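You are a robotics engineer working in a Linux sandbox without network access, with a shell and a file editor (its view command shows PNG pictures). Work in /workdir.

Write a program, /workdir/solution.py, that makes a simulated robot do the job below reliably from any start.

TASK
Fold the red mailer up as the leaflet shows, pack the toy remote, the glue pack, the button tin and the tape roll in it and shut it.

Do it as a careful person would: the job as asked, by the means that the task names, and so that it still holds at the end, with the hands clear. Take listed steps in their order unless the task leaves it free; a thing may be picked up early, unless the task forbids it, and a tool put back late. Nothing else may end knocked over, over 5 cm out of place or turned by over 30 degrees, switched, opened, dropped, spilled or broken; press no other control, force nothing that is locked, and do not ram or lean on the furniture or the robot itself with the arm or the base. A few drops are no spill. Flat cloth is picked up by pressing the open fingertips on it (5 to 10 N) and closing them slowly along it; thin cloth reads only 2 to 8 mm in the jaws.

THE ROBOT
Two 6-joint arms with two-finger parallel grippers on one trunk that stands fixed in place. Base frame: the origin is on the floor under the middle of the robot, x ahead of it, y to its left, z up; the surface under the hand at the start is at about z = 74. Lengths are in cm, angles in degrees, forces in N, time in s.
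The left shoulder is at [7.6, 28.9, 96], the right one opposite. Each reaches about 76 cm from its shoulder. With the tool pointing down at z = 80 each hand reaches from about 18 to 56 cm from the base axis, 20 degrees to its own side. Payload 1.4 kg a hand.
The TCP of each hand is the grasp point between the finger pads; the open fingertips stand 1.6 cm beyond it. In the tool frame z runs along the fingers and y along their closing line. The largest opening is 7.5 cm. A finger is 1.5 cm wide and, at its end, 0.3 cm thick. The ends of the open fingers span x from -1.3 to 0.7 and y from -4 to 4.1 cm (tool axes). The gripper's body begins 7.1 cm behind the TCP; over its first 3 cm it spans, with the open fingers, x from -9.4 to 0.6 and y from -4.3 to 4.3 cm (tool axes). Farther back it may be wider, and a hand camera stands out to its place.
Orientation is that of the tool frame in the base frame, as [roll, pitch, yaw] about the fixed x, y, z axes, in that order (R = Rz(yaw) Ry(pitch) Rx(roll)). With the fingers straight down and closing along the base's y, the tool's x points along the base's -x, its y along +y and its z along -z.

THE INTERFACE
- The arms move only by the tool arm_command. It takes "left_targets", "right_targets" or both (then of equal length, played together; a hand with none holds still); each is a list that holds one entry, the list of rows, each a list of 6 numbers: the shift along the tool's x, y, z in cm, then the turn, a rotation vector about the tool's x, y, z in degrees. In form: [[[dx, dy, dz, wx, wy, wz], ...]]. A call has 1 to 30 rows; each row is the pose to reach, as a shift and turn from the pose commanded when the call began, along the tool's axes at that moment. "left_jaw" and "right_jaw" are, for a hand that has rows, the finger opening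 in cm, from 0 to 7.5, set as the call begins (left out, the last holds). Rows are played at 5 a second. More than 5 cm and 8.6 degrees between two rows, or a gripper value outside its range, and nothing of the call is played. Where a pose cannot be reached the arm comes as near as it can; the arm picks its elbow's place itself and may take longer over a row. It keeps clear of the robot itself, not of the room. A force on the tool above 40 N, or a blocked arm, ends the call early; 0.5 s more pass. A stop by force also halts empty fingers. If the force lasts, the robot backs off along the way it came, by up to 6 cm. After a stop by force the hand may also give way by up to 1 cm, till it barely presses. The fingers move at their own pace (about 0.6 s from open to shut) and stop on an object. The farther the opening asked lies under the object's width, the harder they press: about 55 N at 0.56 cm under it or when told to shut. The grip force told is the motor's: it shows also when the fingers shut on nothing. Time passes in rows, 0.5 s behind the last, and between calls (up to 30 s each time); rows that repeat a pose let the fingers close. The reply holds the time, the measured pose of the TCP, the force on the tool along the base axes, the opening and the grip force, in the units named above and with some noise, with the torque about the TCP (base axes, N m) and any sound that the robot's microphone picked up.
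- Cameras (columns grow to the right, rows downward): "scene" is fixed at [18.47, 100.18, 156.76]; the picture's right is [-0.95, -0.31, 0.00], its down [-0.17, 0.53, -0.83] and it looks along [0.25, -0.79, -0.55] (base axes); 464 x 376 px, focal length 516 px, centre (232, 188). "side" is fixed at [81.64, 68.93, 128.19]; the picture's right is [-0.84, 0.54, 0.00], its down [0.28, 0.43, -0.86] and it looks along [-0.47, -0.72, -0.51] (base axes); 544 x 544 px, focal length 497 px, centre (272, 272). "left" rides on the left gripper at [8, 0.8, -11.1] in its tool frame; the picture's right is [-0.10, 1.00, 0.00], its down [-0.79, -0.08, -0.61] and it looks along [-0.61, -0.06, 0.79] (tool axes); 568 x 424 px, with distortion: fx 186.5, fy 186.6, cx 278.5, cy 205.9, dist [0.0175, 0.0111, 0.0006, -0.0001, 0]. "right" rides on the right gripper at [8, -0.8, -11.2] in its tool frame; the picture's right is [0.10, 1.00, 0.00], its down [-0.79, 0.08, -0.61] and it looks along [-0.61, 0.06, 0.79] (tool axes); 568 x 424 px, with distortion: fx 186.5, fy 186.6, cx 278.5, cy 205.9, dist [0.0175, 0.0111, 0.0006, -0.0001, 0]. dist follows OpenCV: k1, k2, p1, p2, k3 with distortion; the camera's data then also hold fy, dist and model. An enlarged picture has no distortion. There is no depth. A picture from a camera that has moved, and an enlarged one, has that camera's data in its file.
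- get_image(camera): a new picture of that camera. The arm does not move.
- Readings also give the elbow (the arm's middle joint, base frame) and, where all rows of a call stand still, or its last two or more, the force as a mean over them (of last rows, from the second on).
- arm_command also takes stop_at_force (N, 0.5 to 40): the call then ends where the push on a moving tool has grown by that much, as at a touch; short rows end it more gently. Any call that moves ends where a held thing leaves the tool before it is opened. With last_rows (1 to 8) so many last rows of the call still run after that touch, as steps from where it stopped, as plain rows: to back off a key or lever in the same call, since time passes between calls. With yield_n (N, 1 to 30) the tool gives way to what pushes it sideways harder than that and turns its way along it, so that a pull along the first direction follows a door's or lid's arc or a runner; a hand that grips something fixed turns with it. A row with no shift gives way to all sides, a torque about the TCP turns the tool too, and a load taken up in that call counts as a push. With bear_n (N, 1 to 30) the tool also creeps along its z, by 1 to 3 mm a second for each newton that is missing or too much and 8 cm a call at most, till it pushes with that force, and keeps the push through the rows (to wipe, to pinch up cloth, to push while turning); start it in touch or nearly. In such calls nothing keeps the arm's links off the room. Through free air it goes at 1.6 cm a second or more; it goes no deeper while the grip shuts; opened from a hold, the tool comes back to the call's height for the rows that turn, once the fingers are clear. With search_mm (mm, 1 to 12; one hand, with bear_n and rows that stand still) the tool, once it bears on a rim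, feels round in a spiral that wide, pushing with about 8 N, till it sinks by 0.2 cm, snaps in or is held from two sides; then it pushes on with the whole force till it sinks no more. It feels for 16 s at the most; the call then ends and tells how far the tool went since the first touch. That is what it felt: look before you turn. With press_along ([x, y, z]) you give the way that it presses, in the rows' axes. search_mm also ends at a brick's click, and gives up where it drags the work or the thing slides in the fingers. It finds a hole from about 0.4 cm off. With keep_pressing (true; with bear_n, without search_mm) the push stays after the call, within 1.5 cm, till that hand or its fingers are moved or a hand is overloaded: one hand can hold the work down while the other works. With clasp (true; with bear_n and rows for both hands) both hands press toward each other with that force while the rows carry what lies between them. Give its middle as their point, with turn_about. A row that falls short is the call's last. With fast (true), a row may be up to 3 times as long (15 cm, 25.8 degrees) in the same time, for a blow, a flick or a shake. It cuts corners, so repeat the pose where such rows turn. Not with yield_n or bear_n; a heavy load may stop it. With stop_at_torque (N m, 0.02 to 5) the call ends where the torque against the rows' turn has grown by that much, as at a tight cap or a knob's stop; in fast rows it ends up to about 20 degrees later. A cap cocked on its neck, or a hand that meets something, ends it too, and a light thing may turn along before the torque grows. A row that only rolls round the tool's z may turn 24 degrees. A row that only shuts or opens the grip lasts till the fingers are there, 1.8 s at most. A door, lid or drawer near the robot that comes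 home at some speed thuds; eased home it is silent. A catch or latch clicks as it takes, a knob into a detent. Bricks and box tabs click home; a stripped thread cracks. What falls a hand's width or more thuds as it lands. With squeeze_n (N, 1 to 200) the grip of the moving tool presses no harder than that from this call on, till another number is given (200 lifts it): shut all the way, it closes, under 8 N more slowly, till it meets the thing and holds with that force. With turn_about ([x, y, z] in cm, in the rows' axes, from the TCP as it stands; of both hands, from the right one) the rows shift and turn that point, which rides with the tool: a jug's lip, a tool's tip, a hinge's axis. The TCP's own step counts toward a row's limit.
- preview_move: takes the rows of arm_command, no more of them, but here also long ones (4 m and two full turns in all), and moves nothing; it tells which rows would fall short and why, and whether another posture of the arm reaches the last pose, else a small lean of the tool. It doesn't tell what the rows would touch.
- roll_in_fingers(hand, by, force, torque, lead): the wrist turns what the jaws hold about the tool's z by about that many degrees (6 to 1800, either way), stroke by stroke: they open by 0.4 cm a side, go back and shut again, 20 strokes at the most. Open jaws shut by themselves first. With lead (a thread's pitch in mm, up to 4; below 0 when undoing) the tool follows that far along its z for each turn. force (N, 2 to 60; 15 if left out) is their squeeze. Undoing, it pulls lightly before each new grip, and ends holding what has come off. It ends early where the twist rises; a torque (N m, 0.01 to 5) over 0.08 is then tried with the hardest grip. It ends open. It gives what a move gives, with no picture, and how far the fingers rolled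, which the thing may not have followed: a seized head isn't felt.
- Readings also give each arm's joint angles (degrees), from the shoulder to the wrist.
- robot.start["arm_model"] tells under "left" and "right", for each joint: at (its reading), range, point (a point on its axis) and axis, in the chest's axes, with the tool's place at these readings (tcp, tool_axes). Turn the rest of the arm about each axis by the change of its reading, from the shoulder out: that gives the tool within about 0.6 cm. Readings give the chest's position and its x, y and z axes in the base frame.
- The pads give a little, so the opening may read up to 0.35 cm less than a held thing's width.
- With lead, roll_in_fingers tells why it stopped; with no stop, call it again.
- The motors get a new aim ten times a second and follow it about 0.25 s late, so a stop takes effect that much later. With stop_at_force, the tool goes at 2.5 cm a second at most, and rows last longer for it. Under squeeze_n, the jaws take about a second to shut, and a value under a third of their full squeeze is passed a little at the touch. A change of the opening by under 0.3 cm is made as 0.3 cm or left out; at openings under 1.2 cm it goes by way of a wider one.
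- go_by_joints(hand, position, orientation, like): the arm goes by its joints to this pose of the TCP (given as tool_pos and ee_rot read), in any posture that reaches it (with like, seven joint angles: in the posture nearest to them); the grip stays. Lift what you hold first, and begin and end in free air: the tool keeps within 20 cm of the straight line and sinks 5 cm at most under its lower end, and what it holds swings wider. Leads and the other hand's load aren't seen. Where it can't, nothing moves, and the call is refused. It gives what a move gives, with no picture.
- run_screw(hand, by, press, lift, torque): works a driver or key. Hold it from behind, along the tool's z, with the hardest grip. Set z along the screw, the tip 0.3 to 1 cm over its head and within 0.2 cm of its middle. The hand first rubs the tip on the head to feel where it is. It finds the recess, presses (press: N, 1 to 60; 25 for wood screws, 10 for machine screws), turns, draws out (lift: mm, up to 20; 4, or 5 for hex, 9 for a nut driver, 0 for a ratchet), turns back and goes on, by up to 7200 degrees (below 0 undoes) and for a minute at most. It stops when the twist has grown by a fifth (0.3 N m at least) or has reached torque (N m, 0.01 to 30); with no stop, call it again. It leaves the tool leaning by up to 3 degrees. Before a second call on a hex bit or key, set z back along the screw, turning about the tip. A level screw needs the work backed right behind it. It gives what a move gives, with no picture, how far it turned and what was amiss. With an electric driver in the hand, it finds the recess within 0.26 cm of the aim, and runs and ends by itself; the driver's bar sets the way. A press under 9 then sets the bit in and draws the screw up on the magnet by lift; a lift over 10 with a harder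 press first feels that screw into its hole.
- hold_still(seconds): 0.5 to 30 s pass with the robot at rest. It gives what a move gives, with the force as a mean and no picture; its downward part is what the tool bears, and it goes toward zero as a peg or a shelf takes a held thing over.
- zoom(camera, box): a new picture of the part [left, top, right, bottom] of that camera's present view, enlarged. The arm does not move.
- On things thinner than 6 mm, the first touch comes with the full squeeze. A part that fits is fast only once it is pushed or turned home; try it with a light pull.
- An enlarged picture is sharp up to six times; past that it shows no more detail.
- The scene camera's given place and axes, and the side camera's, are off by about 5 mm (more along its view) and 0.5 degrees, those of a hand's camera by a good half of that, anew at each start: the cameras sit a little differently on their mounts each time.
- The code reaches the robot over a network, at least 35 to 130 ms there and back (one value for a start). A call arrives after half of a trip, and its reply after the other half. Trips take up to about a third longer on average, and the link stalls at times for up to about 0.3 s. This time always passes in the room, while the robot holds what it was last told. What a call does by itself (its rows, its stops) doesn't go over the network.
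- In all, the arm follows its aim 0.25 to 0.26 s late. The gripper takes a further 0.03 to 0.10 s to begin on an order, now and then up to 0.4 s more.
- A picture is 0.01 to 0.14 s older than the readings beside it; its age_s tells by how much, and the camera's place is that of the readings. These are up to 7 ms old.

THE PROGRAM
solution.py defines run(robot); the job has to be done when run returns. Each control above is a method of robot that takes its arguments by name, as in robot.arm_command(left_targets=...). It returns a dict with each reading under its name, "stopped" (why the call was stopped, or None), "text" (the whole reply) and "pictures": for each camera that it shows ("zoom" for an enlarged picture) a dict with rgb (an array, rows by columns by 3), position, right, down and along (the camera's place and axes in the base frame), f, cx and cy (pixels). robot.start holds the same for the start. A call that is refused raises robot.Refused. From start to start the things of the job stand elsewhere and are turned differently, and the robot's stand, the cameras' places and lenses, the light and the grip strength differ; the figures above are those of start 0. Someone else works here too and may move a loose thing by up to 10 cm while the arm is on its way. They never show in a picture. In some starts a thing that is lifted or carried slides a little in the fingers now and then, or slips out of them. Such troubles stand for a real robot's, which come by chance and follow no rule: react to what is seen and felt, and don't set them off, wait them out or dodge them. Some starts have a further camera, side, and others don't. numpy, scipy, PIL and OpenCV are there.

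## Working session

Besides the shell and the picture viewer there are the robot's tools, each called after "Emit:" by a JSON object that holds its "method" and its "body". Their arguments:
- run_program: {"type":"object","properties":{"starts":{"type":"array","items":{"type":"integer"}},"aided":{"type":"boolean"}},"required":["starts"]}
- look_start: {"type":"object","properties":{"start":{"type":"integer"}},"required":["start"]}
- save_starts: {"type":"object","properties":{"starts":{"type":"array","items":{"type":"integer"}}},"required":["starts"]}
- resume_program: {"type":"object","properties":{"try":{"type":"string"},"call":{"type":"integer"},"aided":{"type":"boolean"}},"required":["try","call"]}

Start 0 reads:
t: 0.0
left_tool_pos: [32.04, 8.67, 95.32]
left_ee_rot: [-179.4, -0.1, 179.2]
left_force: [0.0, -0.6, 0.2]
left_moment: [0.01, 0.02, 0.01]
left_gripper_width: 7.5
left_finger_force: 0.0
left_joint angles: [34.9, 22.0, 0.0, 84.4, 73.3, 89.5, 34.1]
left_elbow: [15.79, 23.2, 120.51]
right_tool_pos: [35.53, -25.47, 95.21]
right_ee_rot: [179.5, -0.1, -179.9]
right_force: [-0.8, 0.1, -0.4]
right_moment: [0.0, 0.0, 0.01]
right_gripper_width: 7.5
right_finger_force: 0.1
right_joint angles: [7.3, 15.6, 0.0, 93.2, 71.2, 89.5, 7.2]
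right_elbow: [15.01, -28.8, 121.4]
chest position: [-0.01, -0.01, 96.01]
chest axes: [[1.0, 0.0, 0.0], [0.0, 1.0, 0.0], [0.0, 0.0, 1.0]]
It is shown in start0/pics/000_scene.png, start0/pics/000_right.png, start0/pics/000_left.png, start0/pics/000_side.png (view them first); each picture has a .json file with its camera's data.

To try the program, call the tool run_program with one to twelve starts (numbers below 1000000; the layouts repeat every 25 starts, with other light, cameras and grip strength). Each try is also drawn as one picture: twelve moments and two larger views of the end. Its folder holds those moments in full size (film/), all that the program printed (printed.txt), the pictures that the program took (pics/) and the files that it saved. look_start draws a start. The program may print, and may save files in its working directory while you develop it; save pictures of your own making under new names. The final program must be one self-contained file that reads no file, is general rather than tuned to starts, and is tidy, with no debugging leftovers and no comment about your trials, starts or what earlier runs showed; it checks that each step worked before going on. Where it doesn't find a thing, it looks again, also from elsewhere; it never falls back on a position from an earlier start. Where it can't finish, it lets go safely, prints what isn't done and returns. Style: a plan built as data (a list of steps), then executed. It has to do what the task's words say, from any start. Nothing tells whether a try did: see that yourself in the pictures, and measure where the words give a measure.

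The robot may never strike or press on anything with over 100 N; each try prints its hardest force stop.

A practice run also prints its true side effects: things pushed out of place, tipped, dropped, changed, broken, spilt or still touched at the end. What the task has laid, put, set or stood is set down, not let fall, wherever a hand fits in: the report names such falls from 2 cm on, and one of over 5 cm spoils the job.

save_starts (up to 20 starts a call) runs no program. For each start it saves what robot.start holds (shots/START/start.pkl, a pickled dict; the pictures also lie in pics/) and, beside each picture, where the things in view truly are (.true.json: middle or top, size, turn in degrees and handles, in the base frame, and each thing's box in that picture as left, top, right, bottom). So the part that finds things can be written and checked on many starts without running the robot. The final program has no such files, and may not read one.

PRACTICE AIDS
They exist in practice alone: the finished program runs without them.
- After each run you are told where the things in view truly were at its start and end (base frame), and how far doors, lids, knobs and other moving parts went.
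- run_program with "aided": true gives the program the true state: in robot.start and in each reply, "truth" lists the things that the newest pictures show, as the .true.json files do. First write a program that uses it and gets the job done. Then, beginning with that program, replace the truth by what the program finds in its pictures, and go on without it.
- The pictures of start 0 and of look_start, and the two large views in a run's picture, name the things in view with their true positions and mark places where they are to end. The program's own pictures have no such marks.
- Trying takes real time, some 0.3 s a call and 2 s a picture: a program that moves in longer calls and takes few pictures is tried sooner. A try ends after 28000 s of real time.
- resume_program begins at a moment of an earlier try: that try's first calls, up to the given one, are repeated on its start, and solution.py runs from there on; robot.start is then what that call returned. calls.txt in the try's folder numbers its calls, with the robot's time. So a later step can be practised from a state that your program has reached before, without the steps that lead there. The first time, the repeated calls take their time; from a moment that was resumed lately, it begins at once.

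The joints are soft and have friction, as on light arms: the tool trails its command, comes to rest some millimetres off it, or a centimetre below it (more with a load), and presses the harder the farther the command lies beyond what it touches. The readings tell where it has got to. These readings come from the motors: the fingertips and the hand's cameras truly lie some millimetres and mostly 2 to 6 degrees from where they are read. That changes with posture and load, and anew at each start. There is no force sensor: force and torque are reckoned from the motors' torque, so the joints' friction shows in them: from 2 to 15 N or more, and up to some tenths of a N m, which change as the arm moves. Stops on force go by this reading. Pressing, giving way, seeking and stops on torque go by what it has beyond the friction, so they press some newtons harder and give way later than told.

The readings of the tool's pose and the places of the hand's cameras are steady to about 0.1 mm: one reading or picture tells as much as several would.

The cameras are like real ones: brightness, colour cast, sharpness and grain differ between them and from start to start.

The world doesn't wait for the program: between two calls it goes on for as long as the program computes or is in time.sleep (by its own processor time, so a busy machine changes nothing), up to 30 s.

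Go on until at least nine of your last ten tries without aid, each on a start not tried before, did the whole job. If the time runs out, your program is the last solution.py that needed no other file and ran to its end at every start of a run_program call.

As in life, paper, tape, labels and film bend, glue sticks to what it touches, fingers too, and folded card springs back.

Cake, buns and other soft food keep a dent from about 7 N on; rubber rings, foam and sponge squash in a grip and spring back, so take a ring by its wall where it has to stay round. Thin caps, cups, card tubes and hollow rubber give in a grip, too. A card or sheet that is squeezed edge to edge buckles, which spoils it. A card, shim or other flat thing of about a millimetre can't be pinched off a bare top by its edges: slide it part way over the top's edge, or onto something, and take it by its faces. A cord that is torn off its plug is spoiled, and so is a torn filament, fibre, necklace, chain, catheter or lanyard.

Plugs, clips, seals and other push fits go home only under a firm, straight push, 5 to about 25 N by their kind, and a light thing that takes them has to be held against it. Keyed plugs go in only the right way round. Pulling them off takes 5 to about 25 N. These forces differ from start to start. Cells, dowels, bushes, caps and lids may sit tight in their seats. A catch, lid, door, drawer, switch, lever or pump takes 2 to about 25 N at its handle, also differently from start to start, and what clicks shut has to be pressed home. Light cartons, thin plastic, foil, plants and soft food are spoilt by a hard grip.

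```bash
cd /workdir; ls -laR . | head -60; nproc; free -g; python3 -c "import numpy, scipy, cv2, PIL; print(numpy.__version__, scipy.__version__, cv2.__version__, PIL.__version__)"; python3 --version
```

```text
.:
total 16
drwxr-xr-x  4 agent agent 4096 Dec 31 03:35 .
drwxr-xr-x 22 root  root  4096 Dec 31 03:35 ..
drwxr-xr-x  2 agent agent 4096 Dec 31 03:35 pics
drwxr-xr-x  3 agent agent 4096 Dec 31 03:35 start0

./pics:
total 8
drwxr-xr-x 2 agent agent 4096 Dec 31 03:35 .
drwxr-xr-x 4 agent agent 4096 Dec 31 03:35 ..

./start0:
total 12
drwxr-xr-x 3 agent agent 4096 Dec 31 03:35 .
drwxr-xr-x 4 agent agent 4096 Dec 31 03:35 ..
drwxr-xr-x 2 agent agent 4096 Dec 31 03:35 pics

./start0/pics:
total 1440
drwxr-xr-x 2 agent agent   4096 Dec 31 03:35 .
drwxr-xr-x 3 agent agent   4096 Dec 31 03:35 ..
-rw-r--r-- 1 agent agent    274 Jan  1  1970 000_left.json
-rw-r--r-- 1 agent agent 317695 Jan  1  1970 000_left.png
-rw-r--r-- 1 agent agent    275 Jan  1  1970 000_right.json
-rw-r--r-- 1 agent agent 379594 Jan  1  1970 000_right.png
-rw-r--r-- 1 agent agent    196 Jan  1  1970 000_scene.json
-rw-r--r-- 1 agent agent 269116 Jan  1  1970 000_scene.png
-rw-r--r-- 1 agent agent    196 Jan  1  1970 000_side.json
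-rw-r--r-- 1 agent agent 476091 Jan  1  1970 000_side.png
2
               total        used        free      shared  buff/cache   available
Mem:               3           0           3           0           0           3
Swap:              0           0           0
2.3.5 1.16.1 4.12.0 12.3.0
Python 3.13.15
```

View /workdir/start0/pics/000_scene.png

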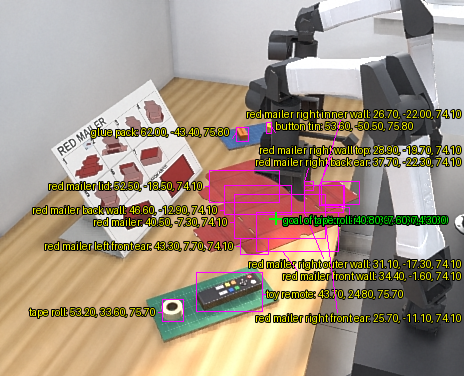

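View /workdir/start0/pics/000_side.png

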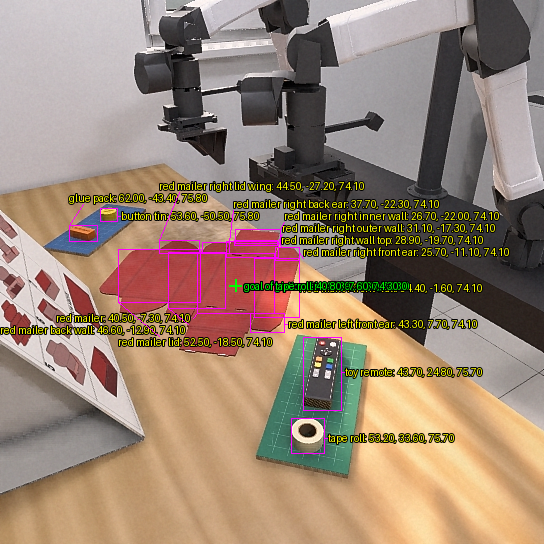

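View /workdir/start0/pics/000_left.png

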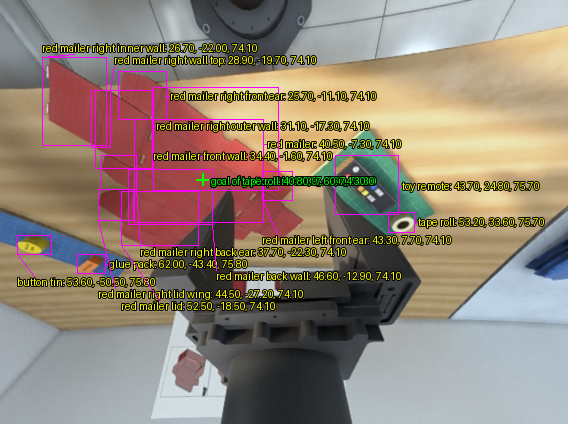

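View /workdir/start0/pics/000_right.png

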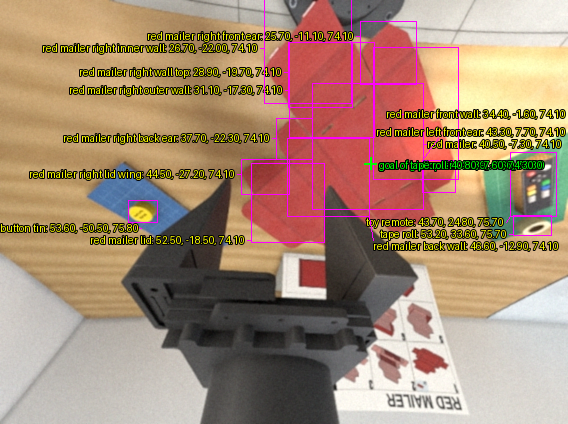

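Emit:
{"method": "save_starts", "body": {"starts": [0,1,2,3,4,5,6,7,8,9,10,11,12,13,14,15,16,17,18,19]}}

```text
shots/0: start.pkl, pics/000_scene.true.json, pics/000_right.true.json, pics/000_left.true.json, pics/000_side.true.json
shots/1: start.pkl, pics/000_scene.true.json, pics/000_right.true.json, pics/000_left.true.json, pics/000_side.true.json
shots/2: start.pkl, pics/000_scene.true.json, pics/000_right.true.json, pics/000_left.true.json, pics/000_side.true.json
shots/3: start.pkl, pics/000_scene.true.json, pics/000_right.true.json, pics/000_left.true.json, pics/000_side.true.json
shots/4: start.pkl, pics/000_scene.true.json, pics/000_right.true.json, pics/000_left.true.json, pics/000_side.true.json
shots/5: start.pkl, pics/000_scene.true.json, pics/000_right.true.json, pics/000_left.true.json, pics/000_side.true.json
shots/6: start.pkl, pics/000_scene.true.json, pics/000_right.true.json, pics/000_left.true.json, pics/000_side.true.json
shots/7: start.pkl, pics/000_scene.true.json, pics/000_right.true.json, pics/000_left.true.json, pics/000_side.true.json
shots/8: start.pkl, pics/000_scene.true.json, pics/000_right.true.json, pics/000_left.true.json, pics/000_side.true.json
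shots/9: start.pkl, pics/000_scene.true.json, pics/000_right.true.json, pics/000_left.true.json, pics/000_side.true.json
shots/10: start.pkl, pics/000_scene.true.json, pics/000_right.true.json, pics/000_left.true.json, pics/000_side.true.json
shots/11: start.pkl, pics/000_scene.true.json, pics/000_right.true.json, pics/000_left.true.json, pics/000_side.true.json
shots/12: start.pkl, pics/000_scene.true.json, pics/000_right.true.json, pics/000_left.true.json, pics/000_side.true.json
shots/13: start.pkl, pics/000_scene.true.json, pics/000_right.true.json, pics/000_left.true.json, pics/000_side.true.json
shots/14: start.pkl, pics/000_scene.true.json, pics/000_right.true.json, pics/000_left.true.json, pics/000_side.true.json
shots/15: start.pkl, pics/000_scene.true.json, pics/000_right.true.json, pics/000_left.true.json, pics/000_side.true.json
shots/16: start.pkl, pics/000_scene.true.json, pics/000_right.true.json, pics/000_left.true.json, pics/000_side.true.json
shots/17: start.pkl, pics/000_scene.true.json, pics/000_right.true.json, pics/000_left.true.json, pics/000_side.true.json
shots/18: start.pkl, pics/000_scene.true.json, pics/000_right.true.json, pics/000_left.true.json, pics/000_side.true.json
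shots/19: start.pkl, pics/000_scene.true.json, pics/000_right.true.json, pics/000_left.true.json, pics/000_side.true.json
```

```bash
cd /workdir; cat start0/pics/*.json; ls -R shots | head -40
```

```text
{"position": [24.02, 9.63, 106.45], "right": [0.1103, 0.9938, -0.0086], "down": [0.7871, -0.082, 0.6113], "along": [0.6069, -0.0743, -0.7913], "f": 186.5, "cx": 278.5, "cy": 205.9, "fy": 186.6, "dist": [0.0175, 0.0111, 0.0006, -0.0001, 0], "model": "radial", "age_s": 0.025}{"position": [27.65, -26.36, 106.36], "right": [-0.0998, 0.9949, 0.0117], "down": [0.7882, 0.0719, 0.6112], "along": [0.6073, 0.0703, -0.7914], "f": 186.5, "cx": 278.5, "cy": 205.9, "fy": 186.6, "dist": [0.0175, 0.0111, 0.0006, -0.0001, 0], "model": "radial", "age_s": 0.038}{"position": [18.47, 100.18, 156.76], "right": [-0.9522, -0.3054, 0.0], "down": [-0.169, 0.5269, -0.833], "along": [0.2544, -0.7932, -0.5533], "f": 516.5, "cx": 232.0, "cy": 188.0, "age_s": 0.107}{"position": [81.64, 68.93, 128.19], "right": [-0.8397, 0.5431, 0.0], "down": [0.2757, 0.4263, -0.8616], "along": [-0.4679, -0.7234, -0.5077], "f": 497.1, "cx": 272.0, "cy": 272.0, "age_s": 0.114}shots:
0
1
10
11
12
13
14
15
16
17
18
19
2
3
4
5
6
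7
8
9

shots/0:
pics
start.pkl

shots/0/pics:
000_left.json
000_left.png
000_left.true.json
000_right.json
000_right.png
000_right.true.json
000_scene.json
000_scene.png
000_scene.true.json
000_side.json
000_side.png
000_side.true.json
```

Emit:
{"method": "save_starts", "body": {"starts": [20,21,22,23,24]}}

```text
shots/20: start.pkl, pics/000_scene.true.json, pics/000_right.true.json, pics/000_left.true.json, pics/000_side.true.json
shots/21: start.pkl, pics/000_scene.true.json, pics/000_right.true.json, pics/000_left.true.json, pics/000_side.true.json
shots/22: start.pkl, pics/000_scene.true.json, pics/000_right.true.json, pics/000_left.true.json, pics/000_side.true.json
shots/23: start.pkl, pics/000_scene.true.json, pics/000_right.true.json, pics/000_left.true.json, pics/000_side.true.json
shots/24: start.pkl, pics/000_scene.true.json, pics/000_right.true.json, pics/000_left.true.json, pics/000_side.true.json
```

```bash
cd /workdir; python3 -c "
import json
d=json.load(open('shots/0/pics/000_side.true.json'))
print(type(d))
for t in (d if isinstance(d,list) else d.get('things',d)):
    print(t)
"; python3 -c "
import pickle
d=pickle.load(open('shots/0/start.pkl','rb'))
for k,v in d.items():
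    if k=='pictures':
        for c,p in v.items(): print(c,{kk:(vv.shape if kk=='rgb' else vv) for kk,vv in p.items()})
    else: print(k,v)
"
```

```text
<class 'dict'>
{'name': 'red mailer', 'centre': [40.5, -7.3, 74.1], 'size': [21.6, 10.8, 0.3], 'yaw': -133.0, 'tilt': 0, 'foot_top_z': [74.0, 74.3], 'box': [197, 253, 274, 313]}
{'name': 'toy remote', 'centre': [43.7, 24.8, 75.7], 'size': [14.0, 4.0, 1.8], 'yaw': -135.0, 'tilt': 0, 'foot_top_z': [74.8, 76.6], 'box': [303, 337, 341, 410]}
{'name': 'red mailer inside', 'top': [40.8, -7.6, 74.3], 'size': [17.2, 8.1], 'yaw': -133.0}
{'name': 'glue pack', 'centre': [62.0, -43.4, 75.8], 'size': [5.8, 2.6, 2.0], 'yaw': -58.0, 'tilt': 0, 'foot_top_z': [74.8, 76.8], 'box': [69, 225, 97, 241]}
{'name': 'button tin', 'centre': [53.6, -50.5, 75.8], 'size': [3.9, 3.9, 2.0], 'yaw': -50.0, 'tilt': 0, 'foot_top_z': [74.8, 76.8], 'box': [100, 208, 117, 221]}
{'name': 'tape roll', 'centre': [53.2, 33.6, 75.7], 'size': [4.1, 4.1, 1.9], 'yaw': -47.0, 'tilt': 0, 'foot_top_z': [74.8, 76.7], 'box': [291, 418, 324, 453]}
{'name': 'red mailer right back ear', 'centre': [37.7, -22.3, 74.1], 'handles': [[36.2, -23.3, 74.1]], 'moves': 'turns', 'axis': [-0.73, 0.68, 0.0], 'pivot': [39.5, -20.7, 74.1], 'now': 0.0, 'shut_open': [90.0, 0.0], 'box': [202, 242, 229, 253]}
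{'name': 'red mailer right wall top', 'centre': [28.9, -19.7, 74.1], 'moves': 'turns', 'axis': [-0.73, 0.68, 0.0], 'pivot': [29.1, -19.5, 74.1], 'now': 0.0, 'shut_open': [90.0, 0.0], 'box': [234, 240, 277, 245]}
{'name': 'red mailer right lid wing', 'centre': [44.5, -27.2, 74.1], 'handles': [[44.0, -29.4, 74.1]], 'moves': 'turns', 'axis': [-0.73, 0.68, 0.0], 'pivot': [45.8, -25.5, 74.1], 'now': 0.0, 'shut_open': [90.0, 0.0], 'box': [159, 240, 199, 253]}
{'name': 'red mailer right outer wall', 'centre': [31.1, -17.3, 74.1], 'moves': 'turns', 'axis': [-0.73, 0.68, 0.0], 'pivot': [33.1, -15.2, 74.1], 'now': -0.0, 'shut_open': [90.0, 0.0], 'box': [226, 241, 278, 257]}
{'name': 'red mailer right inner wall', 'centre': [26.7, -22.0, 74.1], 'handles': [[25.3, -23.6, 74.1]], 'moves': 'turns', 'axis': [-0.73, 0.68, 0.0], 'pivot': [28.7, -20.0, 74.1], 'now': 0.0, 'shut_open': [90.0, 0.0], 'box': [235, 229, 280, 243]}
{'name': 'red mailer front wall', 'centre': [34.4, -1.6, 74.1], 'moves': 'turns', 'axis': [0.68, 0.73, 0.0], 'pivot': [36.5, -3.6, 74.1], 'now': 0.0, 'shut_open': [90.0, 0.0], 'box': [254, 258, 299, 317]}
{'name': 'red mailer left front ear', 'centre': [43.3, 7.7, 74.1], 'handles': [[44.8, 8.8, 74.1]], 'moves': 'turns', 'axis': [0.73, -0.68, 0.0], 'pivot': [41.5, 6.1, 74.1], 'now': -0.0, 'shut_open': [90.0, 0.0], 'box': [250, 313, 284, 332]}
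{'name': 'red mailer back wall', 'centre': [46.6, -12.9, 74.1], 'moves': 'turns', 'axis': [-0.68, -0.73, 0.0], 'pivot': [44.4, -11.0, 74.1], 'now': -0.0, 'shut_open': [90.0, 0.0], 'box': [168, 252, 225, 308]}
{'name': 'red mailer right front ear', 'centre': [25.7, -11.1, 74.1], 'handles': [[24.8, -12.7, 74.1]], 'moves': 'turns', 'axis': [-0.73, 0.68, 0.0], 'pivot': [27.2, -9.3, 74.1], 'now': -0.0, 'shut_open': [90.0, 0.0], 'box': [275, 247, 299, 260]}
{'name': 'red mailer lid', 'centre': [52.5, -18.5, 74.1], 'moves': 'turns', 'axis': [-0.68, -0.73, 0.0], 'pivot': [48.7, -14.9, 74.1], 'now': -0.0, 'shut_open': [90.0, 0.0], 'box': [118, 249, 200, 302]}
stopped None
text t: 0.0
left_tool_pos: [32.04, 8.67, 95.32]
left_ee_rot: [-179.4, -0.1, 179.2]
left_force: [0.0, -0.6, 0.2]
left_moment: [0.01, 0.02, 0.01]
left_gripper_width: 7.5
left_finger_force: 0.0
left_joint angles: [34.9, 22.0, 0.0, 84.4, 73.3, 89.5, 34.1]
left_elbow: [15.79, 23.2, 120.51]
right_tool_pos: [35.53, -25.47, 95.21]
right_ee_rot: [179.5, -0.1, -179.9]
right_force: [-0.8, 0.1, -0.4]
right_moment: [0.0, 0.0, 0.01]
right_gripper_width: 7.5
right_finger_force: 0.1
right_joint angles: [7.3, 15.6, 0.0, 93.2, 71.2, 89.5, 7.2]
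right_elbow: [15.01, -28.8, 121.4]
chest position: [-0.01, -0.01, 96.01]
chest axes: [[1.0, 0.0, 0.0], [0.0, 1.0, 0.0], [0.0, 0.0, 1.0]]
t 0.0
left_tool_pos [32.04, 8.67, 95.32]
left_ee_rot [-179.4, -0.1, 179.2]
left_force [0.0, -0.6, 0.2]
left_moment [0.01, 0.02, 0.01]
left_gripper_width 7.5
left_finger_force 0.0
left_joint angles [34.9, 22.0, 0.0, 84.4, 73.3, 89.5, 34.1]
left_elbow [15.79, 23.2, 120.51]
right_tool_pos [35.53, -25.47, 95.21]
right_ee_rot [179.5, -0.1, -179.9]
right_force [-0.8, 0.1, -0.4]
right_moment [0.0, 0.0, 0.01]
right_gripper_width 7.5
right_finger_force 0.1
right_joint angles [7.3, 15.6, 0.0, 93.2, 71.2, 89.5, 7.2]
right_elbow [15.01, -28.8, 121.4]
chest position [-0.01, -0.01, 96.01]
chest axes [[1.0, 0.0, 0.0], [0.0, 1.0, 0.0], [0.0, 0.0, 1.0]]
scene {'position': array([ 18.47, 100.18, 156.76]), 'right': array([-0.9522, -0.3054,  0.    ]), 'down': array([-0.169 ,  0.5269, -0.833 ]), 'along': array([ 0.2544, -0.7932, -0.5533]), 'f': 516.5, 'cx': 232.0, 'cy': 188.0, 'age_s': 0.107, 'rgb': (376, 464, 3)}
right {'position': array([ 27.65, -26.36, 106.36]), 'right': array([-0.0998,  0.9949,  0.0117]), 'down': array([0.7882, 0.0719, 0.6112]), 'along': array([ 0.6073,  0.0703, -0.7914]), 'f': 186.5, 'cx': 278.5, 'cy': 205.9, 'fy': 186.6, 'dist': array([ 0.0175,  0.0111,  0.0006, -0.0001,  0.    ]), 'model': 'radial', 'age_s': 0.038, 'rgb': (424, 568, 3)}
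left {'position': array([ 24.02,   9.63, 106.45]), 'right': array([ 0.1103,  0.9938, -0.0086]), 'down': array([ 0.7871, -0.082 ,  0.6113]), 'along': array([ 0.6069, -0.0743, -0.7913]), 'f': 186.5, 'cx': 278.5, 'cy': 205.9, 'fy': 186.6, 'dist': array([ 0.0175,  0.0111,  0.0006, -0.0001,  0.    ]), 'model': 'radial', 'age_s': 0.025, 'rgb': (424, 568, 3)}
side {'position': array([ 81.64,  68.93, 128.19]), 'right': array([-0.8397,  0.5431,  0.    ]), 'down': array([ 0.2757,  0.4263, -0.8616]), 'along': array([-0.4679, -0.7234, -0.5077]), 'f': 497.1, 'cx': 272.0, 'cy': 272.0, 'age_s': 0.114, 'rgb': (544, 544, 3)}
arm_model {'left': {'at': [34.86, 21.99, 0.0, 84.37, 73.34, 89.45, 34.07], 'range': [[-148.0, 173.0], [-88.0, 118.0], [0.0, 0.0], [2.0, 175.0], [-88.0, 88.0], [2.0, 178.0], [-118.0, 118.0]], 'point': [[6.0, 30.0, -4.09], [7.64, 28.85, 0.0], [7.64, 28.85, 0.0], [15.75, 23.2, 24.48], [36.43, 8.8, 23.34], [39.7, 6.52, 15.96], [36.46, 8.74, 12.41]], 'axis': [[0.0, 0.0, -1.0], [0.5716, 0.8205, 0.0], [0.0, 0.0, 0.0], [0.5716, 0.8205, 0.0], [0.5716, 0.8205, 0.0], [0.8205, -0.5716, 0.0053], [0.0012, 0.0109, 0.9999]], 'slides': [False, False, False, False, False, False, False], 'tcp': [32.04, 8.66, -0.69], 'tool_axes': [[-0.9999, 0.0139, 0.001], [0.0138, 0.9998, -0.0109], [-0.0012, -0.0109, -0.9999]]}, 'right': {'at': [7.34, 15.62, 0.0, 93.16, 71.24, 89.47, 7.25], 'range': [[-148.0, 173.0], [-88.0, 118.0], [0.0, 0.0], [2.0, 175.0], [-88.0, 88.0], [2.0, 178.0], [-118.0, 118.0]], 'point': [[6.0, -30.0, -4.09], [7.98, -29.74, 0.0], [7.98, -29.74, 0.0], [15.03, -28.83, 25.43], [39.95, -25.62, 23.22], [43.87, -25.12, 15.82], [39.95, -25.59, 12.29]], 'axis': [[0.0, 0.0, 1.0], [-0.1277, 0.9918, 0.0], [0.0, 0.0, 0.0], [-0.1277, 0.9918, 0.0], [-0.1277, 0.9918, 0.0], [-0.9918, -0.1277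, 0.0002], [-0.0014, 0.0092, -1.0]], 'slides': [False, False, False, False, False, False, False], 'tcp': [35.53, -25.48, -0.8], 'tool_axes': [[-1.0, -0.0016, 0.0014], [-0.0016, 1.0, 0.0092], [-0.0014, 0.0092, -1.0]]}}
```

```bash
cd /workdir; python3 -c "
import json,glob
for s in range(25):
    th={}
    cams=[]
    for f in sorted(glob.glob(f'shots/{s}/pics/*.true.json')):
        d=json.load(open(f)); cams.append(f.split('_')[-1].split('.')[0])
        for t in d['things']:
            th[t['name']]=t
    if s==0:
        print(d.keys())
        for k,t in th.items(): print(t)
    m=th['red mailer']
    print(s,cams,m['centre'],m['size'],m['yaw'],len(th))
    print('    ',[(n,th[n]['centre'],th[n]['size'],th[n]['yaw']) for n in ['toy remote','glue pack','button tin','tape roll'] if n in th])
"
```

```text
dict_keys(['time_s', 'things'])
{'name': 'red mailer', 'centre': [40.5, -7.3, 74.1], 'size': [21.6, 10.8, 0.3], 'yaw': -133.0, 'tilt': 0, 'foot_top_z': [74.0, 74.3], 'box': [197, 253, 274, 313]}
{'name': 'toy remote', 'centre': [43.7, 24.8, 75.7], 'size': [14.0, 4.0, 1.8], 'yaw': -135.0, 'tilt': 0, 'foot_top_z': [74.8, 76.6], 'box': [303, 337, 341, 410]}
{'name': 'red mailer inside', 'top': [40.8, -7.6, 74.3], 'size': [17.2, 8.1], 'yaw': -133.0}
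{'name': 'glue pack', 'centre': [62.0, -43.4, 75.8], 'size': [5.8, 2.6, 2.0], 'yaw': -58.0, 'tilt': 0, 'foot_top_z': [74.8, 76.8], 'box': [69, 225, 97, 241]}
{'name': 'button tin', 'centre': [53.6, -50.5, 75.8], 'size': [3.9, 3.9, 2.0], 'yaw': -50.0, 'tilt': 0, 'foot_top_z': [74.8, 76.8], 'box': [100, 208, 117, 221]}
{'name': 'tape roll', 'centre': [53.2, 33.6, 75.7], 'size': [4.1, 4.1, 1.9], 'yaw': -47.0, 'tilt': 0, 'foot_top_z': [74.8, 76.7], 'box': [291, 418, 324, 453]}
{'name': 'red mailer right back ear', 'centre': [37.7, -22.3, 74.1], 'handles': [[36.2, -23.3, 74.1]], 'moves': 'turns', 'axis': [-0.73, 0.68, 0.0], 'pivot': [39.5, -20.7, 74.1], 'now': 0.0, 'shut_open': [90.0, 0.0], 'box': [202, 242, 229, 253]}
{'name': 'red mailer right wall top', 'centre': [28.9, -19.7, 74.1], 'moves': 'turns', 'axis': [-0.73, 0.68, 0.0], 'pivot': [29.1, -19.5, 74.1], 'now': 0.0, 'shut_open': [90.0, 0.0], 'box': [234, 240, 277, 245]}
{'name': 'red mailer right lid wing', 'centre': [44.5, -27.2, 74.1], 'handles': [[44.0, -29.4, 74.1]], 'moves': 'turns', 'axis': [-0.73, 0.68, 0.0], 'pivot': [45.8, -25.5, 74.1], 'now': 0.0, 'shut_open': [90.0, 0.0], 'box': [159, 240, 199, 253]}
{'name': 'red mailer right outer wall', 'centre': [31.1, -17.3, 74.1], 'moves': 'turns', 'axis': [-0.73, 0.68, 0.0], 'pivot': [33.1, -15.2, 74.1], 'now': -0.0, 'shut_open': [90.0, 0.0], 'box': [226, 241, 278, 257]}
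{'name': 'red mailer right inner wall', 'centre': [26.7, -22.0, 74.1], 'handles': [[25.3, -23.6, 74.1]], 'moves': 'turns', 'axis': [-0.73, 0.68, 0.0], 'pivot': [28.7, -20.0, 74.1], 'now': 0.0, 'shut_open': [90.0, 0.0], 'box': [235, 229, 280, 243]}
{'name': 'red mailer front wall', 'centre': [34.4, -1.6, 74.1], 'moves': 'turns', 'axis': [0.68, 0.73, 0.0], 'pivot': [36.5, -3.6, 74.1], 'now': 0.0, 'shut_open': [90.0, 0.0], 'box': [254, 258, 299, 317]}
{'name': 'red mailer left front ear', 'centre': [43.3, 7.7, 74.1], 'handles': [[44.8, 8.8, 74.1]], 'moves': 'turns', 'axis': [0.73, -0.68, 0.0], 'pivot': [41.5, 6.1, 74.1], 'now': -0.0, 'shut_open': [90.0, 0.0], 'box': [250, 313, 284, 332]}
{'name': 'red mailer back wall', 'centre': [46.6, -12.9, 74.1], 'moves': 'turns', 'axis': [-0.68, -0.73, 0.0], 'pivot': [44.4, -11.0, 74.1], 'now': -0.0, 'shut_open': [90.0, 0.0], 'box': [168, 252, 225, 308]}
{'name': 'red mailer right front ear', 'centre': [25.7, -11.1, 74.1], 'handles': [[24.8, -12.7, 74.1]], 'moves': 'turns', 'axis': [-0.73, 0.68, 0.0], 'pivot': [27.2, -9.3, 74.1], 'now': -0.0, 'shut_open': [90.0, 0.0], 'box': [275, 247, 299, 260]}
{'name': 'red mailer lid', 'centre': [52.5, -18.5, 74.1], 'moves': 'turns', 'axis': [-0.68, -0.73, 0.0], 'pivot': [48.7, -14.9, 74.1], 'now': -0.0, 'shut_open': [90.0, 0.0], 'box': [118, 249, 200, 302]}
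0 ['left', 'right', 'scene', 'side'] [40.5, -7.3, 74.1] [21.6, 10.8, 0.3] -133.0 16
     [('toy remote', [43.7, 24.8, 75.7], [14.0, 4.0, 1.8], -135.0), ('glue pack', [62.0, -43.4, 75.8], [5.8, 2.6, 2.0], -58.0), ('button tin', [53.6, -50.5, 75.8], [3.9, 3.9, 2.0], -50.0), ('tape roll', [53.2, 33.6, 75.7], [4.1, 4.1, 1.9], -47.0)]
1 ['left', 'right', 'scene', 'side'] [39.1, -5.5, 74.1] [21.6, 10.8, 0.3] -84.0 16
     [('toy remote', [54.0, 32.5, 75.7], [14.0, 4.0, 1.8], 133.0), ('glue pack', [46.4, -54.8, 75.8], [5.8, 2.6, 2.0], -165.0), ('button tin', [42.2, -44.6, 75.8], [3.9, 3.9, 2.0], -157.0), ('tape roll', [62.5, 22.7, 75.7], [4.1, 4.1, 1.9], -139.0)]
2 ['left', 'right', 'scene', 'side'] [39.6, -1.4, 74.1] [21.6, 10.8, 0.3] -82.0 16
     [('toy remote', [56.4, 33.0, 75.7], [14.0, 4.0, 1.8], -11.0), ('glue pack', [49.2, -38.6, 75.8], [5.8, 2.6, 2.0], -93.0), ('button tin', [38.2, -39.5, 75.8], [3.9, 3.9, 2.0], -85.0), ('tape roll', [43.7, 35.9, 75.7], [4.1, 4.1, 1.9], 77.0)]
3 ['left', 'right', 'scene', 'side'] [38.8, -1.6, 74.1] [21.6, 10.8, 0.3] -68.0 16
     [('toy remote', [60.8, 41.3, 75.7], [14.0, 4.0, 1.8], 68.0), ('glue pack', [45.5, -34.9, 75.8], [5.8, 2.6, 2.0], -104.0), ('button tin', [34.5, -33.7, 75.8], [3.9, 3.9, 2.0], -96.0), ('tape roll', [55.5, 29.4, 75.7], [4.1, 4.1, 1.9], 156.0)]
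4 ['left', 'right', 'scene', 'side'] [46.3, 1.7, 74.1] [21.6, 10.8, 0.3] -114.0 16
     [('toy remote', [58.4, 34.3, 75.7], [14.0, 4.0, 1.8], -126.0), ('glue pack', [59.9, -39.2, 75.8], [5.8, 2.6, 2.0], 78.0), ('button tin', [70.9, -39.9, 75.8], [3.9, 3.9, 2.0], 86.0), ('tape roll', [66.3, 44.6, 75.7], [4.1, 4.1, 1.9], -38.0)]
5 ['left', 'right', 'scene', 'side'] [36.1, 5.3, 74.1] [21.6, 10.8, 0.3] -78.0 16
     [('toy remote', [58.0, 39.9, 75.7], [14.0, 4.0, 1.8], 8.0), ('glue pack', [35.9, -40.2, 75.8], [5.8, 2.6, 2.0], 152.0), ('button tin', [39.5, -29.8, 75.8], [3.9, 3.9, 2.0], 160.0), ('tape roll', [45.1, 38.5, 75.7], [4.1, 4.1, 1.9], 96.0)]
6 ['left', 'right', 'scene', 'side'] [37.6, 10.7, 74.1] [21.6, 10.8, 0.3] -105.0 16
     [('toy remote', [48.1, 50.1, 75.7], [14.0, 4.0, 1.8], 39.0), ('glue pack', [60.0, -31.5, 75.8], [5.8, 2.6, 2.0], -110.0), ('button tin', [49.2, -29.2, 75.8], [3.9, 3.9, 2.0], -102.0), ('tape roll', [37.8, 42.2, 75.7], [4.1, 4.1, 1.9], 127.0)]
7 ['left', 'right', 'scene', 'side'] [47.3, -1.6, 74.1] [21.6, 10.8, 0.3] -81.0 16
     [('toy remote', [59.5, 33.4, 75.7], [14.0, 4.0, 1.8], 171.0), ('glue pack', [56.5, -43.6, 75.8], [5.8, 2.6, 2.0], 65.0), ('button tin', [67.0, -46.8, 75.8], [3.9, 3.9, 2.0], 73.0), ('tape roll', [72.2, 30.9, 75.7], [4.1, 4.1, 1.9], -101.0)]
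8 ['left', 'right', 'scene', 'side'] [35.2, 3.0, 74.1] [21.6, 10.8, 0.3] -84.0 16
     [('toy remote', [55.6, 33.7, 75.7], [14.0, 4.0, 1.8], -25.0), ('glue pack', [54.3, -34.2, 75.8], [5.8, 2.6, 2.0], -54.0), ('button tin', [46.4, -41.9, 75.8], [3.9, 3.9, 2.0], -46.0), ('tape roll', [44.0, 39.6, 75.7], [4.1, 4.1, 1.9], 63.0)]
9 ['left', 'right', 'scene', 'side'] [42.2, 4.6, 74.1] [21.6, 10.8, 0.3] -92.0 16
     [('toy remote', [46.3, 36.3, 75.7], [14.0, 4.0, 1.8], -5.0), ('glue pack', [49.2, -38.2, 75.8], [5.8, 2.6, 2.0], -130.0), ('button tin', [39.8, -32.4, 75.8], [3.9, 3.9, 2.0], -122.0), ('tape roll', [33.4, 37.8, 75.7], [4.1, 4.1, 1.9], 83.0)]
10 ['left', 'right', 'scene', 'side'] [49.4, 9.6, 74.1] [21.6, 10.8, 0.3] -71.0 16
     [('toy remote', [52.2, 42.5, 75.7], [14.0, 4.0, 1.8], -9.0), ('glue pack', [49.0, -28.7, 75.8], [5.8, 2.6, 2.0], -14.0), ('button tin', [47.9, -39.7, 75.8], [3.9, 3.9, 2.0], -6.0), ('tape roll', [39.4, 44.9, 75.7], [4.1, 4.1, 1.9], 79.0)]
11 ['left', 'right', 'scene', 'side'] [44.6, 0.7, 74.1] [21.6, 10.8, 0.3] -96.0 14
     [('toy remote', [62.4, 35.2, 75.7], [14.0, 4.0, 1.8], -77.0), ('glue pack', [63.3, -38.6, 75.8], [5.8, 2.6, 2.0], -104.0), ('button tin', [52.3, -37.4, 75.8], [3.9, 3.9, 2.0], -96.0), ('tape roll', [59.9, 48.0, 75.7], [4.1, 4.1, 1.9], 11.0)]
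12 ['left', 'right', 'scene', 'side'] [35.6, -11.4, 74.1] [21.6, 10.8, 0.3] -84.0 16
     [('toy remote', [54.2, 32.2, 75.7], [14.0, 4.0, 1.8], 80.0), ('glue pack', [50.4, -46.7, 75.8], [5.8, 2.6, 2.0], 113.0), ('button tin', [59.9, -41.1, 75.8], [3.9, 3.9, 2.0], 121.0), ('tape roll', [51.5, 19.5, 75.7], [4.1, 4.1, 1.9], 168.0)]
13 ['left', 'right', 'scene', 'side'] [43.6, 0.2, 74.1] [21.6, 10.8, 0.3] -120.0 16
     [('toy remote', [37.3, 42.4, 75.7], [14.0, 4.0, 1.8], 99.0), ('glue pack', [53.8, -43.6, 75.8], [5.8, 2.6, 2.0], 170.0), ('button tin', [54.2, -32.6, 75.8], [3.9, 3.9, 2.0], 178.0), ('tape roll', [38.9, 29.5, 75.7], [4.1, 4.1, 1.9], -173.0)]
14 ['left', 'right', 'scene', 'side'] [42.0, -13.8, 74.1] [21.6, 10.8, 0.3] -89.0 16
     [('toy remote', [54.2, 25.2, 75.7], [14.0, 4.0, 1.8], -86.0), ('glue pack', [52.9, -47.3, 75.8], [5.8, 2.6, 2.0], 123.0), ('button tin', [61.2, -40.1, 75.8], [3.9, 3.9, 2.0], 131.0), ('tape roll', [53.7, 38.2, 75.7], [4.1, 4.1, 1.9], 2.0)]
15 ['left', 'right', 'scene', 'side'] [43.1, -1.6, 74.1] [21.6, 10.8, 0.3] -119.0 16
     [('toy remote', [49.5, 32.2, 75.7], [14.0, 4.0, 1.8], -96.0), ('glue pack', [45.0, -37.9, 75.8], [5.8, 2.6, 2.0], 88.0), ('button tin', [56.0, -36.8, 75.8], [3.9, 3.9, 2.0], 96.0), ('tape roll', [51.4, 45.0, 75.7], [4.1, 4.1, 1.9], -8.0)]
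16 ['left', 'right', 'scene', 'side'] [40.9, -9.4, 74.1] [21.6, 10.8, 0.3] -97.0 15
     [('toy remote', [46.7, 30.8, 75.7], [14.0, 4.0, 1.8], 129.0), ('glue pack', [35.8, -45.3, 75.8], [5.8, 2.6, 2.0], 28.0), ('button tin', [42.2, -54.2, 75.8], [3.9, 3.9, 2.0], 36.0), ('tape roll', [54.6, 20.4, 75.7], [4.1, 4.1, 1.9], -143.0)]
17 ['left', 'right', 'scene', 'side'] [44.5, -1.0, 74.1] [21.6, 10.8, 0.3] -57.0 16
     [('toy remote', [57.8, 38.7, 75.7], [14.0, 4.0, 1.8], -108.0), ('glue pack', [46.7, -29.0, 75.8], [5.8, 2.6, 2.0], -21.0), ('button tin', [44.3, -39.7, 75.8], [3.9, 3.9, 2.0], -13.0), ('tape roll', [62.3, 50.9, 75.7], [4.1, 4.1, 1.9], -20.0)]
18 ['left', 'right', 'scene', 'side'] [42.4, 7.6, 74.1] [21.6, 10.8, 0.3] -86.0 16
     [('toy remote', [58.9, 36.1, 75.7], [14.0, 4.0, 1.8], -8.0), ('glue pack', [47.7, -29.9, 75.8], [5.8, 2.6, 2.0], -28.0), ('button tin', [44.0, -40.3, 75.8], [3.9, 3.9, 2.0], -20.0), ('tape roll', [46.1, 38.4, 75.7], [4.1, 4.1, 1.9], 80.0)]
19 ['left', 'right', 'scene', 'side'] [44.5, -3.3, 74.1] [21.6, 10.8, 0.3] -87.0 15
     [('toy remote', [58.0, 26.8, 75.7], [14.0, 4.0, 1.8], -144.0), ('glue pack', [69.0, -42.4, 75.8], [5.8, 2.6, 2.0], -36.0), ('button tin', [63.9, -52.1, 75.8], [3.9, 3.9, 2.0], -28.0), ('tape roll', [68.9, 34.0, 75.7], [4.1, 4.1, 1.9], -56.0)]
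20 ['left', 'right', 'scene', 'side'] [42.7, 1.8, 74.1] [21.6, 10.8, 0.3] -72.0 16
     [('toy remote', [55.7, 38.8, 75.7], [14.0, 4.0, 1.8], 1.0), ('glue pack', [52.0, -44.9, 75.8], [5.8, 2.6, 2.0], -171.0), ('button tin', [48.8, -34.4, 75.8], [3.9, 3.9, 2.0], -163.0), ('tape roll', [42.7, 39.0, 75.7], [4.1, 4.1, 1.9], 89.0)]
21 ['left', 'right', 'scene', 'side'] [38.3, 6.2, 74.1] [21.6, 10.8, 0.3] -65.0 16
     [('toy remote', [46.4, 40.1, 75.7], [14.0, 4.0, 1.8], -55.0), ('glue pack', [58.7, -29.3, 75.8], [5.8, 2.6, 2.0], -50.0), ('button tin', [51.3, -37.4, 75.8], [3.9, 3.9, 2.0], -42.0), ('tape roll', [39.3, 50.9, 75.7], [4.1, 4.1, 1.9], 33.0)]
22 ['left', 'right', 'scene', 'side'] [46.4, 2.2, 74.1] [21.6, 10.8, 0.3] -112.0 16
     [('toy remote', [60.0, 32.8, 75.7], [14.0, 4.0, 1.8], -4.0), ('glue pack', [70.6, -33.1, 75.8], [5.8, 2.6, 2.0], -111.0), ('button tin', [59.8, -30.7, 75.8], [3.9, 3.9, 2.0], -103.0), ('tape roll', [47.1, 34.2, 75.7], [4.1, 4.1, 1.9], 84.0)]
23 ['left', 'right', 'scene', 'side'] [46.9, -4.5, 74.1] [21.6, 10.8, 0.3] -58.0 16
     [('toy remote', [52.5, 34.4, 75.7], [14.0, 4.0, 1.8], 168.0), ('glue pack', [56.6, -42.0, 75.8], [5.8, 2.6, 2.0], -86.0), ('button tin', [45.8, -44.2, 75.8], [3.9, 3.9, 2.0], -78.0), ('tape roll', [65.1, 31.3, 75.7], [4.1, 4.1, 1.9], -104.0)]
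24 ['left', 'right', 'scene', 'side'] [46.4, -1.9, 74.1] [21.6, 10.8, 0.3] -91.0 16
     [('toy remote', [62.0, 21.5, 75.7], [14.0, 4.0, 1.8], -83.0), ('glue pack', [53.7, -42.9, 75.8], [5.8, 2.6, 2.0], -84.0), ('button tin', [43.0, -45.5, 75.8], [3.9, 3.9, 2.0], -76.0), ('tape roll', [60.8, 34.5, 75.7], [4.1, 4.1, 1.9], 5.0)]
```

```bash
cd /workdir; python3 -c "
from PIL import Image
import numpy as np
ims=[Image.open(f'shots/{s}/pics/000_scene.png').convert('RGB') for s in range(25)]
print([i.size for i in ims])
W,H=464,376
for k in range(2):
    M=Image.new('RGB',(W*4,H*3))
    for j in range(12):
        M.paste(ims[k*12+j].resize((W,H)),((j%4)*W,(j//4)*H))
    M.save(f'/tmp/m{k}.png')
"
```

```text
[(464, 376), (464, 376), (464, 376), (464, 376), (464, 376), (464, 376), (464, 376), (464, 376), (464, 376), (464, 376), (464, 376), (464, 376), (464, 376), (464, 376), (464, 376), (464, 376), (464, 376), (464, 376), (464, 376), (464, 376), (464, 376), (464, 376), (464, 376), (464, 376), (464, 376)]
```

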